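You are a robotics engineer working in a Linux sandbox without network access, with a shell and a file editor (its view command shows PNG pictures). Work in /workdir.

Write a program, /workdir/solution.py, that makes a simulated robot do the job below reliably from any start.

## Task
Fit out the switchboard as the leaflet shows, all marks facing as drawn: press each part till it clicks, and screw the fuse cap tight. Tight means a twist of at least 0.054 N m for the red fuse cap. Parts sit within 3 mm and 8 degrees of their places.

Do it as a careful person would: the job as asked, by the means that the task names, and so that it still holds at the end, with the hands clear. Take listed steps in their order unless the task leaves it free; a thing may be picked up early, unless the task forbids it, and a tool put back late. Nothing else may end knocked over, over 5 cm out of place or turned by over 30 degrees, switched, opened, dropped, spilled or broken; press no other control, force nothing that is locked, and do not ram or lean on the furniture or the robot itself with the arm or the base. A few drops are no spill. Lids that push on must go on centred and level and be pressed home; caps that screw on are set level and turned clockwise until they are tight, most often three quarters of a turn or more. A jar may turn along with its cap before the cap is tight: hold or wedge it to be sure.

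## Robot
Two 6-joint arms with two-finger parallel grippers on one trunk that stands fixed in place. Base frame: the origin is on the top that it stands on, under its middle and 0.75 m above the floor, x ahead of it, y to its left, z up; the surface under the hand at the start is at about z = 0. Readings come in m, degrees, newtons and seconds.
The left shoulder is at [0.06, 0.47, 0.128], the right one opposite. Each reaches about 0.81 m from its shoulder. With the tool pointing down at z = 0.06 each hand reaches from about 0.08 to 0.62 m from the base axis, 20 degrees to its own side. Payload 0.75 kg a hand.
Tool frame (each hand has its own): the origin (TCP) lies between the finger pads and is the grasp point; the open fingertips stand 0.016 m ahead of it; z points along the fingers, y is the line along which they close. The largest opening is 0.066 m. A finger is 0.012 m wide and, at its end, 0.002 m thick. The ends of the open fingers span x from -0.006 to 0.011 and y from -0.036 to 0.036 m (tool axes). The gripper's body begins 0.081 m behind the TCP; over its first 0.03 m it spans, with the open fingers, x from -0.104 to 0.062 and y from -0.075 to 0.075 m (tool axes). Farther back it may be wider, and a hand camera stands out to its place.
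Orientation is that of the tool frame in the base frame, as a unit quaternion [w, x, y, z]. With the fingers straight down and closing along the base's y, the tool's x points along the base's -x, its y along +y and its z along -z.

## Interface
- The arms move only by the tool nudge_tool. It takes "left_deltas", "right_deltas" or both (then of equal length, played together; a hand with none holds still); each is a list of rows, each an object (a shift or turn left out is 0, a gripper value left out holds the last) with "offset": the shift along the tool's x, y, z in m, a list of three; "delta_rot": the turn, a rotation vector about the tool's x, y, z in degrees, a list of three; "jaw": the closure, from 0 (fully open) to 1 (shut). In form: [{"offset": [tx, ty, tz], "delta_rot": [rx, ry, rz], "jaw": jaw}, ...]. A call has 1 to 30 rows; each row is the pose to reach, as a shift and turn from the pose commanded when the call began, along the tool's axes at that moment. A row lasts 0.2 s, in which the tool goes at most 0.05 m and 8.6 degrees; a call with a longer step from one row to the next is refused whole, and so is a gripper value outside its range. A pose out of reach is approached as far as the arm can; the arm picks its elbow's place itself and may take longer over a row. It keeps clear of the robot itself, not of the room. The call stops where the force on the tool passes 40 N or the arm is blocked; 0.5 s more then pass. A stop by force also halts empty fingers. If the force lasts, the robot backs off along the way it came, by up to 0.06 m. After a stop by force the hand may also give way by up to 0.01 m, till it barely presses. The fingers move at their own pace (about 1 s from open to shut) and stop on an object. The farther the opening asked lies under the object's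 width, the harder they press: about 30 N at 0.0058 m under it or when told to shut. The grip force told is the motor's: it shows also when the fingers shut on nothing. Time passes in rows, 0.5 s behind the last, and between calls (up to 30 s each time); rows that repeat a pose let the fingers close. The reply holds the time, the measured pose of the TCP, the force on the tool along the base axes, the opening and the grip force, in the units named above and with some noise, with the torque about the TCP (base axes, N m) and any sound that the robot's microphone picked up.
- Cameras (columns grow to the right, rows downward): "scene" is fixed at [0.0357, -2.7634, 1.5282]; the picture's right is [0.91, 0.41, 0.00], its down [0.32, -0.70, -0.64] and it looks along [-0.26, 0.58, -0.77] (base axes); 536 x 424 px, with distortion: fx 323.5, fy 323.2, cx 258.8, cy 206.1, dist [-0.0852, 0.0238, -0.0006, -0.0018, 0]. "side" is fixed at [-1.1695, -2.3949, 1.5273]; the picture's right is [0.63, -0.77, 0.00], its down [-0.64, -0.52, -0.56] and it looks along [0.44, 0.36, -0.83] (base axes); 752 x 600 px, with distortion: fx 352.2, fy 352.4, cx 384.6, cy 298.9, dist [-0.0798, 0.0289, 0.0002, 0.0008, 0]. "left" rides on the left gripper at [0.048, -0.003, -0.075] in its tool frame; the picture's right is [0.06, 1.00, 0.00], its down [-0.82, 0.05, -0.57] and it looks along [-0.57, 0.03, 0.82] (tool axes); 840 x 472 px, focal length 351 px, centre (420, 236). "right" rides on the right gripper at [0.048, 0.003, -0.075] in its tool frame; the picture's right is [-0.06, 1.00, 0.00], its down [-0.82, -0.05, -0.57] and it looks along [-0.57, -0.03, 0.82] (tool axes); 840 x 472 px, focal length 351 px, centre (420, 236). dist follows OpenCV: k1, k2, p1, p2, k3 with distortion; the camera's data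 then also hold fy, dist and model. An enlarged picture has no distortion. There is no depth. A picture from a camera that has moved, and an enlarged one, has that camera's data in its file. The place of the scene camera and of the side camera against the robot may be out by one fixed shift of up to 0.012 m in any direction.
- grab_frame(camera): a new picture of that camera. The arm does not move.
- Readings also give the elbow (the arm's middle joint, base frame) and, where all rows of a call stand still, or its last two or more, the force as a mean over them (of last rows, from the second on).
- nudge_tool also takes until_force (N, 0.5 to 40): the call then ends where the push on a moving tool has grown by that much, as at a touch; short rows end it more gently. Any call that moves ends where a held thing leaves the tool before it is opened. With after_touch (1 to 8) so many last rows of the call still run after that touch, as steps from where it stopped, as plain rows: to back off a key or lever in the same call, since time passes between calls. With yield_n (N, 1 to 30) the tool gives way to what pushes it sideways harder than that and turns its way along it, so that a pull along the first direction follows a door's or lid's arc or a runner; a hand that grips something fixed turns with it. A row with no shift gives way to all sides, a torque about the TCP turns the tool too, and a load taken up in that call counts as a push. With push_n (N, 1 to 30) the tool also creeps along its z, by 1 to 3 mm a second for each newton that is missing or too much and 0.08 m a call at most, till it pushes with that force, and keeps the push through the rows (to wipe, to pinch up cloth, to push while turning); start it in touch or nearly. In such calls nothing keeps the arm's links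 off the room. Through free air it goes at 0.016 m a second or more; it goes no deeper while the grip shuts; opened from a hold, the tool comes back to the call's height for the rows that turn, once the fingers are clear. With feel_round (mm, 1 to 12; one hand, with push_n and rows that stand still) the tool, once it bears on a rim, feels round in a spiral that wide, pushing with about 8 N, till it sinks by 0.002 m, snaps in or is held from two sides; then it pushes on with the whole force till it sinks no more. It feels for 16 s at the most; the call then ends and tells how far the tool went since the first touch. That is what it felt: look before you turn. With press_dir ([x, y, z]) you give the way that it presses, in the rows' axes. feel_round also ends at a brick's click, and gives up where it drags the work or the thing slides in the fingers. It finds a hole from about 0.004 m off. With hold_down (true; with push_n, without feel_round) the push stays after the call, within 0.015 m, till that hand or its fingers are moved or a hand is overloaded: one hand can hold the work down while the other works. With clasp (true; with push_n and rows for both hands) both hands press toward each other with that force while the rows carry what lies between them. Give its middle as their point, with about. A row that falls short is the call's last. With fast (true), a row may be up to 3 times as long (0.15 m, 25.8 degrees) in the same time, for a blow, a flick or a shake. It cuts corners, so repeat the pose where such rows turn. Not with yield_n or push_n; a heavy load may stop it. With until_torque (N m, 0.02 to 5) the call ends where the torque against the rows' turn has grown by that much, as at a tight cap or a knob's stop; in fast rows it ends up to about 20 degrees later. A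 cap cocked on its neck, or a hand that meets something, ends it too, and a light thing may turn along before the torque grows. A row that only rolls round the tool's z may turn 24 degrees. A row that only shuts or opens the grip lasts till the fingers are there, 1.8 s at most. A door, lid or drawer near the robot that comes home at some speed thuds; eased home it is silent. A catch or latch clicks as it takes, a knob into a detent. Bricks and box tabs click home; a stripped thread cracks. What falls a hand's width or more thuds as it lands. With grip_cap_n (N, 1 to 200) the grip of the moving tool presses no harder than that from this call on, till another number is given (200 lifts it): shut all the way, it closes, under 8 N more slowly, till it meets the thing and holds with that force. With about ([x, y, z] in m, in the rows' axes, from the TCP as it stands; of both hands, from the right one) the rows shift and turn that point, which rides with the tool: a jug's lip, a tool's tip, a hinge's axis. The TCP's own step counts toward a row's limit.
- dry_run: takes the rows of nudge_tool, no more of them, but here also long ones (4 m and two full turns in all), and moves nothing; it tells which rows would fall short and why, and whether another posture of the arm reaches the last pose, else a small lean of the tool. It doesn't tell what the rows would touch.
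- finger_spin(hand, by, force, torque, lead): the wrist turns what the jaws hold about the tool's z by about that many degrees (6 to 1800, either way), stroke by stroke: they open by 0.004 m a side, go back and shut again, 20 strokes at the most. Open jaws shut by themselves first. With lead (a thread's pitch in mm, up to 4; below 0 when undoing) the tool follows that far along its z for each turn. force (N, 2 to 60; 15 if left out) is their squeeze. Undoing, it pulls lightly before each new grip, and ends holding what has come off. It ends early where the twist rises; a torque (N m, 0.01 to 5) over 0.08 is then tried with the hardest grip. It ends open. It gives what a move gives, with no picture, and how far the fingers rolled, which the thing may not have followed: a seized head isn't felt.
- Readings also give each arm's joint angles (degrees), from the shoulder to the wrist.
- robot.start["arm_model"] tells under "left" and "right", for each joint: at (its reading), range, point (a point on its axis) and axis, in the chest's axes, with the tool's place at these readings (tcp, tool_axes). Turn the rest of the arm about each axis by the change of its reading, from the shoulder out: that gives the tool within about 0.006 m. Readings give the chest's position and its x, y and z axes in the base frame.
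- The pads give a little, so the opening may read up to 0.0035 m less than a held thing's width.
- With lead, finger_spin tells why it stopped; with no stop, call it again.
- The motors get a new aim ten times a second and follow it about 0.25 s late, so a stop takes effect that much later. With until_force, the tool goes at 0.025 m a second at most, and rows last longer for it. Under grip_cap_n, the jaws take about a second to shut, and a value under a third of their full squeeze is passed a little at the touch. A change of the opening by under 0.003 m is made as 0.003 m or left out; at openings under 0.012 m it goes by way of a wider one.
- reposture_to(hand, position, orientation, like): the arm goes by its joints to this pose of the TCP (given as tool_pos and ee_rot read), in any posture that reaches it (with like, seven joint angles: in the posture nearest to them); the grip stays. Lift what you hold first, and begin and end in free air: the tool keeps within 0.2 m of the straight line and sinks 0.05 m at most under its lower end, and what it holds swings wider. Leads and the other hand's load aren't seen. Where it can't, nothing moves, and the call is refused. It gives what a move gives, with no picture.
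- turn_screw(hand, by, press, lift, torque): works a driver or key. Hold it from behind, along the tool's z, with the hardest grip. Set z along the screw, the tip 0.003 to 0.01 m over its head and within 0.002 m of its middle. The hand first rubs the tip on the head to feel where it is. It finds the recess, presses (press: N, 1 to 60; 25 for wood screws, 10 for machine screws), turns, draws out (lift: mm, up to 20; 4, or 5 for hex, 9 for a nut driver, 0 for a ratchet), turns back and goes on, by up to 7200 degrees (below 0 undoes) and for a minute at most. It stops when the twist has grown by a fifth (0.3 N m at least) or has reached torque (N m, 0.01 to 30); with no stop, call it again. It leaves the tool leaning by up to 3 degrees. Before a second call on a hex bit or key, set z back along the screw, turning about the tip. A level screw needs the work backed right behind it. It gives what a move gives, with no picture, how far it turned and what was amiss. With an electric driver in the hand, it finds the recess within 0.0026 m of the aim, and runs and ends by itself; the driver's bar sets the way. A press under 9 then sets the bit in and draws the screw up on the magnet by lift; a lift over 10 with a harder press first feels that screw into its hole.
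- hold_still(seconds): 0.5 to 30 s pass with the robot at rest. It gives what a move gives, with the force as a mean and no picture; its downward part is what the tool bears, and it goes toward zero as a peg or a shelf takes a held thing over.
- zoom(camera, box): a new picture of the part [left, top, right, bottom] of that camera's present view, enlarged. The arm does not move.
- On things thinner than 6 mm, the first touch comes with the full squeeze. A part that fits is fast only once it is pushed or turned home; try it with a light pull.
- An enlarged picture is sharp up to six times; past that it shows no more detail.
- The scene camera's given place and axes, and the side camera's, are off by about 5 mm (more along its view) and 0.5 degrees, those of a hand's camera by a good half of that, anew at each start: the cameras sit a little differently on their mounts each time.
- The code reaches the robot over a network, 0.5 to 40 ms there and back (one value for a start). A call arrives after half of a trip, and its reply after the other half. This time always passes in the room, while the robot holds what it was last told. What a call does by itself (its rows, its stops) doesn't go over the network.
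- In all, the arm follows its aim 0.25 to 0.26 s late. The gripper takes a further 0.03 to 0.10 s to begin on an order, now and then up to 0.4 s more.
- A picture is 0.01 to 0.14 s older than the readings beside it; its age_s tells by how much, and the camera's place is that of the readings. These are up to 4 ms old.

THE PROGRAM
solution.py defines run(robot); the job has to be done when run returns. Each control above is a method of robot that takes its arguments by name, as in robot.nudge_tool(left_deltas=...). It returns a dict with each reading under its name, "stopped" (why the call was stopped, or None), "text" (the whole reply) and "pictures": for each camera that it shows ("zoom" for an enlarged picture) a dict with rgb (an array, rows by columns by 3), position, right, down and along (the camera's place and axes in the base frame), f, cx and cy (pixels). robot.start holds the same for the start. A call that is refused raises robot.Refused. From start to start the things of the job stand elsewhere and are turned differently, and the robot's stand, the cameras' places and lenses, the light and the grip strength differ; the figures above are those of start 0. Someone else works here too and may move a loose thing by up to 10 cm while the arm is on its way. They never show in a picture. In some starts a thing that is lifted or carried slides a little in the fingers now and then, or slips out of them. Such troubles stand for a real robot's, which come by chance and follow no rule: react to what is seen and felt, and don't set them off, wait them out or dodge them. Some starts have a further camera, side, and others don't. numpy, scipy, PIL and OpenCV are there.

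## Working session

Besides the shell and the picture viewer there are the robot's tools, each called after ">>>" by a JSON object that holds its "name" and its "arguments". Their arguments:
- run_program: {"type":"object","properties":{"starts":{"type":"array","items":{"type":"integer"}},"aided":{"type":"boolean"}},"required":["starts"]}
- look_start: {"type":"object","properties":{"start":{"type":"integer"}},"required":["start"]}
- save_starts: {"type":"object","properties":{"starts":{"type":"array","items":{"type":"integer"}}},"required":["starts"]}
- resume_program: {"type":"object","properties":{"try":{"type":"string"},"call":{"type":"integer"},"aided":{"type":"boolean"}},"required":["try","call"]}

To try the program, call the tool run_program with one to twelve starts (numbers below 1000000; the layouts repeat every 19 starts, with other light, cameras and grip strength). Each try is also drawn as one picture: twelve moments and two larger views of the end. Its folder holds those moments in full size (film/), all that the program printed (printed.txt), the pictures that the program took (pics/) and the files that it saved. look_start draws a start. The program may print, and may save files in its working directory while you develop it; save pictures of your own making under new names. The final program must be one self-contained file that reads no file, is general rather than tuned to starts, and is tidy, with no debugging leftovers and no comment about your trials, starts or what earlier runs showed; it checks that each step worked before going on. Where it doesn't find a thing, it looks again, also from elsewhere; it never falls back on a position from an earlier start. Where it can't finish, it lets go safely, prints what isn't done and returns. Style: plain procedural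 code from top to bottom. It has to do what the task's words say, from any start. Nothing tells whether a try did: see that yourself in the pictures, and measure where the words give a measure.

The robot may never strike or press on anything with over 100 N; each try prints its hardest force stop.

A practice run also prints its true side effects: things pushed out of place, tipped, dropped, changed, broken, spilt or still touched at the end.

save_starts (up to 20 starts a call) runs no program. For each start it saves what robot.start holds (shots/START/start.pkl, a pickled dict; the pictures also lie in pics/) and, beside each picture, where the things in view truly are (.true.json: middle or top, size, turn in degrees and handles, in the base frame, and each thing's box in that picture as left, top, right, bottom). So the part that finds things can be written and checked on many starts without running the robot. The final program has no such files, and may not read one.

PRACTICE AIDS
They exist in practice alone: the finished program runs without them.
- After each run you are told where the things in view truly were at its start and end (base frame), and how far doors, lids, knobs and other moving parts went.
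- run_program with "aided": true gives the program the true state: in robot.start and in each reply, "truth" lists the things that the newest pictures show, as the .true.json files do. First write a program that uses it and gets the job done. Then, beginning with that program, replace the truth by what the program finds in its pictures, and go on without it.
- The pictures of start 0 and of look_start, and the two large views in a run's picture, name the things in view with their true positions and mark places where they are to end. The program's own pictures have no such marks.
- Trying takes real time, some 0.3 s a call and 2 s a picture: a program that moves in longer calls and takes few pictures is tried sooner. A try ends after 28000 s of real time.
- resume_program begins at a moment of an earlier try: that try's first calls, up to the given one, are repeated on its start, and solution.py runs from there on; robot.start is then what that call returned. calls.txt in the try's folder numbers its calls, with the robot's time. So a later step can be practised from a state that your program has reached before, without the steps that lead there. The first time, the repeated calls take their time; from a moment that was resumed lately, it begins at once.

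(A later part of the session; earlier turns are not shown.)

```bash
cd /workdir; python3 dev/show.py 024_start131 1023 1026 1035 1982; cp v/a.jpg v/b1.jpg; python3 dev/show.py 024_start122 403 439 461 raw; cp v/a.jpg v/b2.jpg; python3 dev/show.py 024_start123 594; python3 - <<'E'
import cv2,numpy as np
a,b,c=[cv2.imread('/workdir/v/'+f) for f in('b1.jpg','b2.jpg','a.jpg')]
cv2.imwrite('/workdir/v/a.jpg',np.vstack([a,np.hstack([b,c])]))
E
python3 dev/hist.py 024_start127 479 486 | cut -c1-200; python3 dev/hist.py 024_start131 249 254 | cut -c1-200;  python3 dev/hist.py 024_start123 508 513 | cut -c1-200; awk '$1>=343 && $1<=420' runs/024_start122/notes.txt | grep -v clue | cut -c1-120
```

```text
479 940.1 nudge r 16 at [-129.2 -444.6   56.6] q [ -7.  -5. 144.  27.  77.  32.] lag [ 0.2 -0.1  0.4  0.3 -0.1  0.6] F [ 2. -0.  0.] w 65.8  
480 view 
481 942.4 nudge r 6 at [-129.2 -444.4   56.4] q [ -7.  -5. 144.  28.  76.  32.] lag [ 2.3  2.2  2.9  2.8 -4.2 -1.3] F [ 2. -0.  0.] w 58.8  
482 943.5 nudge r 9 at [-129.3 -447.4   59.3] q [ -8.  -5. 143.  27.  77.  32.] lag [  6.3   5.1   6.3   7.4 -10.6  -3.3] F [ 2. -1.  1.] w 58.8  
483 944.3 nudge r 1 at [-130.  -446.7   59.4] q [ -8.  -6. 144.  27.  77.  32.] lag [  6.2   5.2   6.2   7.3 -10.6  -3.4] F [ 3. -2.  0.] w 58.8  
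484 945.8 nudge r 5 at [-116.4 -471.3   88.9] q [-13.  -7. 137.  23.  86.  33.] lag [ 4.7  2.4  6.8  5.  -9.7 -2. ] F [-3.  1. -2.] w 58.8  
485 949.9 nudge l 17 at [-13.1 410.3 322.8] q [ -0. -25.  95.   0.  95.  -0.] lag [ 0.   0.1 -0.2 -0.   0.1  0. ] F [-1.  0. -2.] w 52.9  
486 953.2 nudge r 14 at [ -75.4 -467.9  214.7] q [ 17. -17. 110.  -2. 102.  17.] lag [ 5.3 -1.2  7.6  2.6 -7.   5.1] F [-1.  0. -2.] w 65.8  
249 486.3 nudge r 27 at [-163.1 -292.3   51.6] q [ 95.  -3. 147. -39.  76. -33.] lag [ 0.  -0.6  0.1 -0.   0.3 -0.5] F [ 0.  2. -4.] w 65.8  
250 view 
251 490.5 nudge r 6 at [-151.  -299.5   39.9] q [ 92.  -2. 149. -42.  72. -32.] lag [-0.  -0.2  0.1 -0.  -0.   0. ] F [-1.  2. -3.] w 58.8  
252 491.5 nudge r 7 at [-147.3 -302.    35.7] q [ 91.  -2. 150. -43.  70. -32.] lag [-3.4  2.   1.9 -3.7 -4.   2.1] F [-2.  1.  2.] w 58.8  
253 492.2 nudge r 1 at [-146.8 -302.6   35.2] q [ 91.  -1. 150. -43.  70. -32.] lag [-3.3  1.7  1.9 -3.6 -4.   2. ] F [-1.  1.  1.] w 58.8  
254 494.0 nudge r 6 at [-174.7 -286.8   64.2] q [ 98.  -4. 145. -37.  80. -34.] lag [-2.6  0.3  2.3 -2.3 -3.9  0.5] F [-0. -1. -1.] w 58.8  
508 945.8 nudge r 29 at [ -89.7 -159.5   60.1] q [ 81.  22.  99. -40.  62. -74.] lag [ 0.1 -0.   0.   0.1  0.1 -0.1] F [-0. -1.  0.] w 65.8  
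509 view 
510 949.1 nudge r 6 at [ -79.9 -159.4   43.5] q [ 80.  24. 100. -41.  59. -73.] lag [-0.   0.1 -0.1 -0.2  0.2  0.3] F [ 0. -1.  0.] w 51.7  
511 951.0 nudge r 7 at [ -69.2 -159.4   28.5] q [ 79.  26. 100. -42.  57. -72.] lag [-0.6  0.6  0.1 -0.6 -0.9  0. ] F [-5. -8.  5.] w 50.5  
512 952.2 nudge r 3 at [ -67.2 -158.7   28.2] q [ 79.  26. 100. -43.  57. -72.] lag [-0.7  0.8  0.  -0.2 -0.7 -0.1] F [-6. -9.  8.] w 50.4  
513 953.0 nudge r 1 at [ -67.2 -158.7   28.2] q [ 79.  26. 100. -43.  57. -72.] lag [-0.7  0.8  0.  -0.2 -0.7 -0.1] F [-6. -8.  8.] w 50.4  
343 674 gripped 40.30 30.70
343 674    !! grasp failed
345 677 search near [-163.3 -298.1   13.7]
353 689 found white switch [-165.3 -301.4   13.5] t180 d7.2 0.55 e120 [0] #417
353 689 plan white switch right 36.00 50.00 False
356 705 review white switch [-164.9 -300.1   13.7] t180 d1.3 0.54 e96 [0] #421
360 712 at grasp [0.4 0.4 0.1] [ 1.9  2.7 -0.4]
361 713 gripped 35.30 31.30
364 720 in hand [-0.1  0.4 -1.5 -3.6  0.4 -0.7] 0.69 2.51 #430
365 723 set down [ 0.7 -0.3 -0.3] [-0.9  1.6  4.5] 35.30
367 726 plan white switch right 36.00 50.00 False
369 732 review white switch [ -93.  -265.5   25.6] t179 d1.2 0.59 e353 [0] #436
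369 732 plan white switch right 36.00 50.00 False
371 739 review white switch [ -93.1 -265.3   25.7] t179 d0.2 0.61 e359 [0] #439
371 739 plan white switch right 36.00 50.00 False
375 751 at grasp [-0.2 -0.1 -1.2] [ 0.1 -0.4 -0.7]
376 752 gripped 40.00 31.30
376 752    !! grasp failed
378 755 search near [ -93.1 -265.3   25.7]
386 768 found white switch [ -92.1 -263.1   25.3] t180 d2.1 0.59 e403 [0] #455
386 768 plan white switch right 36.00 50.00 False
388 778 review nothing [ -92.1 -263.1   25.3] #458
390 784 review white switch [ -92.1 -263.    25.7] t180 d0.1 0.63 e357 [0] #461
390 784 plan white switch right 36.00 50.00 False
393 797 at grasp [ 0.2 -0.1 -1.5] [ 2.8  1.  -0.9]
394 798 gripped 43.70 30.70
394 798    !! grasp failed
396 801 search near [ -92.1 -263.    25.7]
404 815 found white switch [ -92.  -263.4   25.6] t180 d0.6 0.57 e399 [0] #476
412 829 plan white switch right 45.00 59.00 False
414 836 review white switch [ -91.3 -264.    26.1] t179 d0.9 0.56 e361 [0] #491
416 842 at grasp [0.4 0.1 0.8] [-0.2 -0.5  1.5]
417 844 gripped 44.50 30.90
420 852 in hand [ 0.2 -0.6 -1.2 -3.1 -0.1 -1.3] 0.78 2.54 #498
```

View /workdir/v/a.jpg

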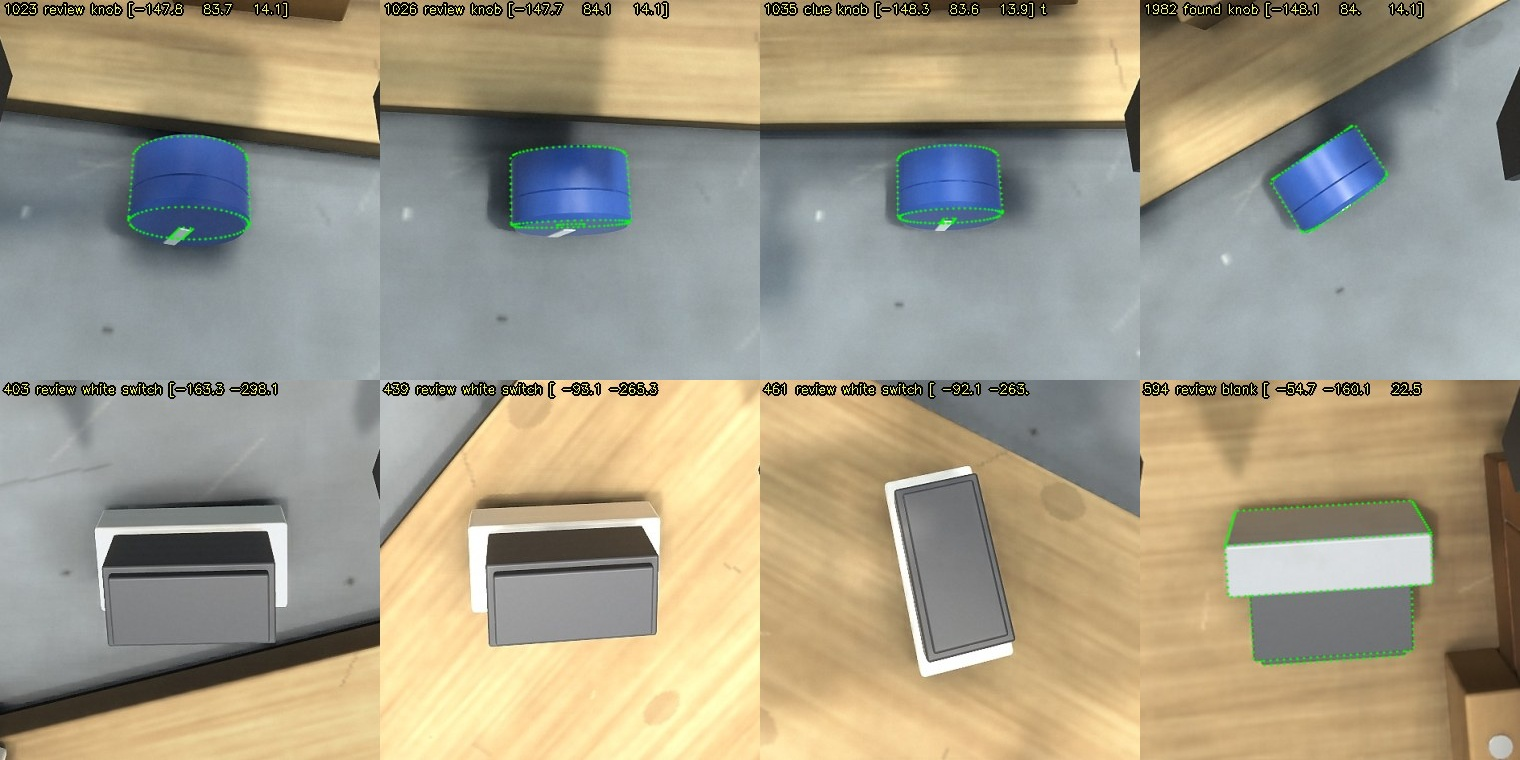

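```bash
cd /workdir && ls && wc -l src/* && cat mk.sh
```

```text
dev
lsthings.py
mk.sh
pics
runs
shots
solution.py
src
src_020
src_022
src_024
src_old
start0
tile.py
v
   76 src/1_geometry.py
  107 src/2_shapes.py
  174 src/3_arms.py
  201 src/4_vision.py
  242 src/5_motion.py
  421 src/6_finding.py
  140 src/7_handling.py
  457 src/8_job.py
 1818 total
#!/bin/bash
# mk.sh dev [extra files]  -> logging build;  mk.sh final -> clean build
cd /workdir
if [ "$1" = final ]; then cat src/[1-8]*.py | grep -vE '^\s*(note|note_seen|checkpoint|log_reply)\(' > solution.py
else shift; cat src/[1-8]*.py dev/log.py "$@" > solution.py; fi
python3 -m pyflakes solution.py 2>/dev/null; python3 -c "import ast;ast.parse(open('solution.py').read())"; wc -l solution.py
```

```bash
cd /workdir && cat src/1* src/2* src/3*
```

```text
"""Fits out the switchboard: modules, cover, fuse link, fuse cap and knob.

Lengths are in mm and angles in degrees. Poses are 4 x 4 matrices in the job frame: its origin
is on the table under the middle of the case, x points away from the robot, y to its left, z up.
Each arm is calibrated against the case, and every part is measured in the hand cameras.
"""
from types import SimpleNamespace as Record

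import cv2
import numpy as np
from scipy.optimize import least_squares, linear_sum_assignment
from scipy.spatial.transform import Rotation

X, Y, Z = 0, 1, 2
UP = np.array([0.0, 0.0, 1.0])
job = Record()


# ---------------------------------------------------------------- geometry

def rot(axis, angle):
    """Turn about a coordinate axis; angle may be an array."""
    a = np.radians(angle)
    i, j = (axis + 1) % 3, (axis + 2) % 3
    T = np.tile(np.eye(4), np.shape(a) + (1, 1))
    T[..., i, i] = T[..., j, j] = np.cos(a)
    T[..., j, i] = np.sin(a)
    T[..., i, j] = -np.sin(a)
    return T


def shift(x=0.0, y=0.0, z=0.0):
    p = np.stack(np.broadcast_arrays(x, y, z), -1)
    T = np.tile(np.eye(4), p.shape[:-1] + (1, 1))
    T[..., :3, 3] = p
    return T


def inverse(T):
    return np.linalg.inv(T)


def apply(T, points):
    return points @ np.swapaxes(T[..., :3, :3], -1, -2) + T[..., None, :3, 3]


def unit(v):
    return v / (length(v)[..., None] + 1e-12)


def length(v):
    return np.linalg.norm(v, axis=-1)


def angle_between(a, b):
    return np.degrees(np.arccos(np.clip((unit(a) * unit(b)).sum(-1), -1, 1)))


def moved(T, step):
    """T shifted by step[:3] and turned about its own origin by the rotation vector step[3:]."""
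    T = T.copy()
    T[:3, :3] = Rotation.from_rotvec(np.radians(step[3:])).as_matrix() @ T[:3, :3]
    T[:3, 3] += step[:3]
    return T


def difference(A, B):
    """The step that leads from B to A."""
    turn = Rotation.from_matrix(A[..., :3, :3] @ np.swapaxes(B[..., :3, :3], -1, -2))
    return np.concatenate([A[..., :3, 3] - B[..., :3, 3], np.degrees(turn.as_rotvec())], -1)


def grid(*ranges):
    return [g.ravel() for g in np.meshgrid(*ranges, indexing="ij")]


# ---------------------------------------------------------------- shapes of the things

PAINTS = {  # a stretch in (log R/G, log G/B), its width, and the range of brightness
    "white": ((-0.04, -0.04), (0.1, 0.17), 0.05, 95, 255), "grey": ((-0.04, -0.04), (0.1, 0.17), 0.05, 70, 205),
    "dark": ((-0.03, -0.04), (0.1, 0.18), 0.06, 0, 110), "black": ((-0.03, -0.04), (0.1, 0.2), 0.06, 0, 75),
    "table": ((-0.07, -0.05), (0.04, 0.09), 0.04, 70, 160), "wood": ((0.12, 0.26), (0.23, 0.42), 0.04, 30, 230),
    "brass": ((0.13, 0.55), (0.27, 0.92), 0.08, 0, 255), "gold": ((0.0, 0.06), (0.1, 0.4), 0.04, 100, 255),
    "orange": ((0.48, 0.33), (0.86, 1.3), 0.11, 0, 255), "red": ((0.45, 0.02), (1.15, 0.32), 0.14, 0, 255),
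    "metal": ((-0.04, -0.04), (0.2, 0.35), 0.06, 40, 255), "bore": ((0.0, 0.0), (0.35, 0.9), 0.12, 0, 110),
    "slot": ((0.1, 0.05), (0.5, 0.5), 0.07, 0, 125),
    "green": ((-0.25, 0.25), (-0.7, 0.45), 0.1, 0, 255), "blue": ((-0.06, -0.25), (-0.5, -0.6), 0.08, 0, 255)}
GLOSSY = ("orange", "red", "green", "blue")


def prism(outline, z0, z1, paint, pose=np.eye(4), fillet=0.0, smooth=False):
    return Record(outline=np.array(outline, float), z0=z0, z1=z1, paint=paint, pose=pose,
                  fillet=fillet, smooth=smooth)


def block(sx, sy, z0, z1, paint, at=(0, 0), **options):
    corners = np.array([[-1, -1], [1, -1], [1, 1], [-1, 1]])
    return prism(corners * [sx / 2, sy / 2] + at, z0, z1, paint, **options)


def disc(diameter, z0, z1, paint, at=(0, 0), **options):
    a = np.arange(20) * np.pi / 10
    return prism(np.c_[np.cos(a), np.sin(a)] * diameter / 2 + at, z0, z1, paint, smooth=True, **options)


def make_shape(solids, spacing=1.5):
    """Bounding planes of convex solids, and points along their edges with the normals on both sides."""
    rows = []
    for s in solids:
        V = np.c_[s.outline, np.zeros(len(s.outline))]
        N = unit(np.cross(np.roll(V, -1, 0) - V, UP))
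        R, low, high = s.pose[:3, :3], s.z0 * UP, s.z1 * UP
        normals = np.vstack([N, UP, -UP]) @ R.T
        s.hull = np.c_[normals, np.r_[(N * V).sum(1), s.z1, -s.z0] + normals @ s.pose[:3, 3]]
        s.corners = apply(s.pose, np.vstack([V + low, V + high]))
        s.level = s.corners[:, 2].max()
        for i, (a, b) in enumerate(zip(V, np.roll(V, -1, 0))):
            edges = [(a + high, b + high, N[i], UP, False)]
            if s.z1 - s.z0 > 0.6:
                edges += [(a + low, b + low, N[i], -UP, False), (a + low, a + high, N[i - 1], N[i], s.smooth)]
            for p, q, n1, n2, smooth in edges:
                count = max(1, round(length(q - p) / spacing))
                for point in apply(s.pose, p + np.outer(np.arange(count) + 0.5, q - p) / count):
                    rows.append(np.r_[point, R @ unit(q - p), R @ n1, R @ n2, smooth, 0 if smooth else s.fillet])
    rows, corners = np.array(rows), np.vstack([s.corners for s in solids])
    return Record(points=rows[:, :3], along=rows[:, 3:6], normal1=rows[:, 6:9], normal2=rows[:, 9:12],
                  smooth=rows[:, 12] > 0, fillet=rows[:, 13], solids=solids, corners=corners,
                  middle=(corners.min(0) + corners.max(0)) / 2)


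CASE_TOP, BOARD_TOP = 56.0, 12.0
CASE = shift(z=CASE_TOP)
SLOT_Y = [79.1 - 22.6 * i for i in range(6)] + [-67.8]
ROW_X = 39.0
CASE_SHAPE = make_shape(
    [block(160, 236, -0.5, 0, "grey")]
    + [block(36.6, 19.6 if y > -60 else 42.2, 0, 0.1, "slot", (x, y)) for x in (-ROW_X, ROW_X) for y in SLOT_Y]
    + [disc(8, 0, 0.3, "white", (0, y)) for y in (-106, 106)], spacing=5)


def housing(width, paint):
    """A module: face slab above z = 0, body and foot below; its mark is toward +x."""
    return [block(45, width, 0, 12, paint, fillet=0.5), block(36, width - 2.6, -16, 0, "dark", fillet=0.4),
            block(33, width - 5.6, -18, -16, "dark", fillet=0.3)]


def rocker(paint, mark):
    tilt = shift(z=14.2) @ rot(Y, -4)
    return [block(35, 17, -3.5, 0, paint, pose=tilt, fillet=0.9), block(4, 11, 0, 0.2, mark, (12, 0), pose=tilt)]


def make_kind(family, solids, marked=True):
    """A part that is not marked may sit any way round that its outline allows."""
    return Record(family=family, shape=make_shape(solids, 6 if family == "cover" else 1.5), marked=marked)


NARROW, WIDE = 21.6, 44.2
KINDS = {
    "white switch": make_kind("narrow", housing(NARROW, "white") + rocker("white", "red")),
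    "red switch": make_kind("narrow", housing(NARROW, "white") + rocker("red", "white")),
    "lamp": make_kind("narrow", housing(NARROW, "white") + [block(26, 13, 12, 13.5, "orange", fillet=0.7)], False),
    "bell push": make_kind("narrow", housing(NARROW, "white") + [block(35, 17, 12, 14, "green", fillet=0.9)], False),
    "blank": make_kind("narrow", housing(NARROW, "grey"), False),
    "charging port": make_kind("narrow", housing(NARROW, "blue")
                               + [block(5, 13, 12, 12.2, "dark", (x, 0)) for x in (-9, 9)], False),
    "fuse holder": make_kind("narrow", housing(NARROW, "black")
                             + [disc(12.4, 12, 19, "brass"), disc(8, 19, 19.1, "bore")], False),
    "outlet": make_kind("wide", housing(WIDE, "white") + [
        disc(d, 12, 12.2, "dark", at) for d, at in ((8.4, (11.4, 0)), (6, (-9.7, 9.5)), (6, (-9.7, -9.5)))]),
    "regulator": make_kind("wide", housing(WIDE, "white") + [disc(6, 12, 21, "grey", fillet=1)] + [
        disc(2.2 + 0.6 * i, 12, 12.2, "blue", 18.5 * rot(Z, 120 - 60 * i)[:2, 0]) for i in range(5)]),
    "knob": make_kind("knob", [disc(28, 0, 16, "blue", fillet=0.8), block(11, 3.2, 16, 16.2, "white", (7, 0)),
                               disc(6.5, -0.1, 0, "black")]),
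    "fuse cap": make_kind("cap", [disc(19.5, 0, 24, "red", fillet=0.6)], False),
    "fuse link": make_kind("link", [disc(6, -16, -10, "metal", fillet=0.2), disc(5.8, -10, 10, "white"),
                                    disc(6, 10, 16, "metal", fillet=0.2)], False),
    "link in its stand": make_kind("stand", [disc(17, -16, -4, "wood", fillet=0.4), disc(7.6, -4, -3.9, "black"),
                                             disc(5.8, -4, 10, "white"), disc(6, 10, 16, "metal", fillet=0.2)], False),
    "cover": make_kind("cover", [block(x, y, 0, 8, "gold", at, fillet=0.4) for x, y, at in (
        (32, 182, (0, 0)), (18, 182, (71, 0)), (18, 182, (-71, 0)), (160, 27, (0, 104.5)), (160, 27, (0, -104.5)))], False),
}


# ---------------------------------------------------------------- arms

UPPER_ARM, FOREARM, HAND, ELBOW_BEND = 305.94, 300.0, 199.6, 11.31
FULL_REACH = UPPER_ARM + FOREARM - 0.01
JOINT_LOW = np.array([-150, -80, 25, -160, 14, -168])
JOINT_HIGH = np.array([150, 66, 165, 160, 116, 168])
FRICTION = np.array([0.2, 0.55, 0.45, 0.1, 0.15, 0.2])
GIVE = np.array([1.33, 0.22, 0.25, 5.5, 1.55, 5.5])  # degrees per N m
OPEN = 66.0
GRIP_POINT = shift(3, 0, 12)
DOWN = rot(Y, 180)


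def camera_pose(picture):
    camera = np.eye(4)
    camera[:3] = np.c_[picture["right"], picture["down"], picture["along"], np.multiply(picture["position"], 1000)]
    return camera


def make_arm(name, side):
    picture = job.robot.start["pictures"][name]
    arm = Record(name=name, side=side, shoulder=np.array([60, 470 * side, 128.0]), sights=[], creeps=[], held=None,
                 focal=picture["f"], centre=np.array([picture["cx"], picture["cy"]]) - 0.5,
                 size=np.array(picture["rgb"].shape[1::-1]), balance=np.ones(3), command=None)
    read_arm(arm, job.robot.start)
    arm.nominal_mount = inverse(arm.reading) @ camera_pose(picture)
    set_calibration(arm, np.zeros(17))
    return arm


def set_calibration(arm, p):
    """Joint offsets, the place of the robot's base in the job frame, and the camera's seat."""
    arm.calibration, arm.offset = p, p[:6]
    arm.base = moved(shift(-334, -35), np.r_[p[6:11], 0])
    arm.mount = moved(arm.nominal_mount, p[11:])


def links(arm, q):
    """Frames of upper arm, forearm, wrist and tool in the robot's base frame."""
    q = np.moveaxis(q, -1, 0)
    upper = shift(*arm.shoulder) @ rot(Z, q[0]) @ rot(Y, q[1] + ELBOW_BEND)
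    fore = upper @ shift(z=UPPER_ARM) @ rot(Y, q[2] - ELBOW_BEND)
    wrist = fore @ shift(z=FOREARM) @ rot(Z, q[3]) @ rot(Y, q[4])
    return upper, fore, wrist, wrist @ rot(Z, q[5]) @ shift(z=HAND)


def solve_links(arm, T, reach=np.inf):
    """Joint angles, elbow up, for a tool pose in the robot's base frame; NaN where out of reach."""
    w = T[..., :3, 3] - HAND * T[..., :3, 2] - arm.shoulder
    d = np.minimum(length(w), reach)
    slope = np.degrees(np.arctan2(length(w[..., :2]), w[..., 2]))
    with np.errstate(invalid="ignore"):
        upper = slope - np.degrees(np.arccos((UPPER_ARM ** 2 + d * d - FOREARM ** 2) / (2 * UPPER_ARM * d)))
        fore = slope + np.degrees(np.arccos((FOREARM ** 2 + d * d - UPPER_ARM ** 2) / (2 * FOREARM * d)))
    heading = np.degrees(np.arctan2(w[..., 1], w[..., 0]))
    M = rot(Y, -fore) @ rot(Z, -heading) @ T
    wrist = np.degrees([np.arctan2(M[..., 1, 2], M[..., 0, 2]), np.arccos(np.clip(M[..., 2, 2], -1, 1)),
                        np.arctan2(M[..., 2, 1], -M[..., 2, 0])])
    return np.stack([heading, upper - ELBOW_BEND, fore - upper + ELBOW_BEND, *wrist], -1)


def tool_pose(arm, q=None):
    return arm.base @ links(arm, (arm.q if q is None else q) + arm.offset)[3]


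def joints_for(arm, T):
    return solve_links(arm, inverse(arm.base) @ T) - arm.offset


def in_range(q):
    return ((q > JOINT_LOW) & (q < JOINT_HIGH)).all(-1)


def sag(arm, q):
    """How far the soft joints give way under the arm's own weight."""
    upper, fore, wrist, tool = links(arm, q + arm.offset)
    hand = apply(tool, np.array([[-10.0, 0, -125]]))[..., 0, :]

    def lever(frame, axis, point):
        return (np.cross(point - frame[..., :3, 3], -UP * 0.00981 * 0.75) * axis).sum(-1)

    elbow, centre = fore[..., :3, 3], wrist[..., :3, 3]
    across = upper[..., :3, 1]
    torque = [0 * q[..., 0],
              lever(upper, across, hand) + lever(upper, across, 0.4 * elbow + 0.6 * centre)
              + 0.7 * lever(upper, across, elbow),
              lever(fore, across, hand) + 0.6 * lever(fore, across, centre),
              lever(wrist, fore[..., :3, 2], hand), lever(wrist, wrist[..., :3, 1], hand), 0 * q[..., 0]]
    return np.stack(torque, -1) * [0, 0.15, 0.15, 0.8, 0.45, 0]


def read_arm(arm, reply):
    w, x, y, z = reply[arm.name + "_ee_rot"]
    arm.reading = shift(*np.multiply(reply[arm.name + "_tool_pos"], 1000))
    arm.reading[:3, :3] = Rotation.from_quat([x, y, z, w]).as_matrix()
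    arm.q = solve_links(arm, arm.reading, FULL_REACH)
    arm.width = reply[arm.name + "_gripper_width"] * 1000
    arm.force, arm.moment = np.array(reply[arm.name + "_ft_force"]), np.array(reply[arm.name + "_moment"])
    arm.joints = list(reply[arm.name + "_joint angles"])


def act(control, **arguments):
    """Runs a control and takes in what it reports. Tells whether it ran to its end."""
    try:
        reply = getattr(job.robot, control)(**arguments)
    except job.robot.Refused as refusal:
        job.stop = str(refusal)
        note("   !! refused", job.stop)
        return False
    log_reply(control, arguments, reply)
    for arm in job.arms:
        read_arm(arm, reply)
    heard = str(reply.get("heard"))
    job.clicks += heard.count("snap") + heard.count("click") - heard.count("pop")
    job.stop = reply["stopped"] or ""
    return not job.stop


def anchor(arm):
    """Commands the present pose absolutely, which ends any push and gives the relative rows a known start."""
    command = links(arm, arm.q - sag(arm, arm.q))[3]
    x, y, z, w = Rotation.from_matrix(command[:3, :3]).as_quat().tolist()
    done = act("reposture_to", hand=arm.name, position=(command[:3, 3] / 1000).tolist(), orientation=[w, x, y, z],
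               like=arm.joints)
    arm.command = command if done else arm.reading


def nudge(arm, commands, width=None, **options):
    """Plays poses in the robot's base frame as rows. After a stop or a push, the pose commanded is unknown."""
    jaw = {} if width is None else {"jaw": float(np.clip(1 - width / OPEN, 0, 1))}
    rows = [{"offset": (d[:3] / 1000).tolist(), "delta_rot": d[3:].tolist(), **jaw}
            for d in difference(inverse(arm.command) @ np.array(commands), np.eye(4))]
    ran = act("nudge_tool", **{arm.name + "_deltas": rows}, **options)
    arm.command = commands[-1] if ran and "push_n" not in options else None
    return ran


def stay(arm, rows, width=None, **options):
    if arm.command is None:
        anchor(arm)
    nudge(arm, [arm.command] * rows, width, **options)


def set_jaws(arm, width):
    stay(arm, 1, width)


def send(arm, aims, width=None, **options):
    """Plays joint aims as rows. Tells whether all of them ran."""
    if arm.command is None:
        anchor(arm)
    commands = [arm.command]
    for T in links(arm, aims)[3]:
        step = difference(T, commands[-1])
        count = int(max(length(step[:3]) / 49, length(step[3:]) / 8.4)) + 1
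        commands += [moved(commands[-1], step * (k + 1) / count) for k in range(count)]
    return all(nudge(arm, commands[i:i + 30], width, **options) for i in range(1, len(commands), 30))


def follow(arm, path, speed=200.0, width=None, **options):
    """Runs along a dense path of joint angles, easing in and out, against sag and friction."""
    tools = links(arm, path)[3]
    steps = difference(tools[1:], tools[:-1])
    cost = np.maximum(length(steps[:, :3]) / (0.2 * speed), length(steps[:, 3:]) / 7.2)
    clock = np.r_[0, np.cumsum(np.maximum(cost, abs(np.diff(path, axis=0)).max(1) / 10) + 1e-9)]
    count = int(clock[-1]) + 3
    pace = np.minimum(1, np.minimum(np.arange(count) + 1, np.arange(count, 0, -1) - 0.4) / 2)
    ticks = np.r_[0, np.cumsum(pace)] / pace.sum() * clock[-1]
    q = np.column_stack([np.interp(ticks, clock, joint) for joint in path.T])
    drag = FRICTION * np.tanh(np.diff(q, axis=0) / 0.03)
    aims = q[1:] - sag(arm, q[1:])
    return send(arm, np.vstack([aims + drag, aims[-1] + drag[-1], aims[-1]]), width, **options)
```

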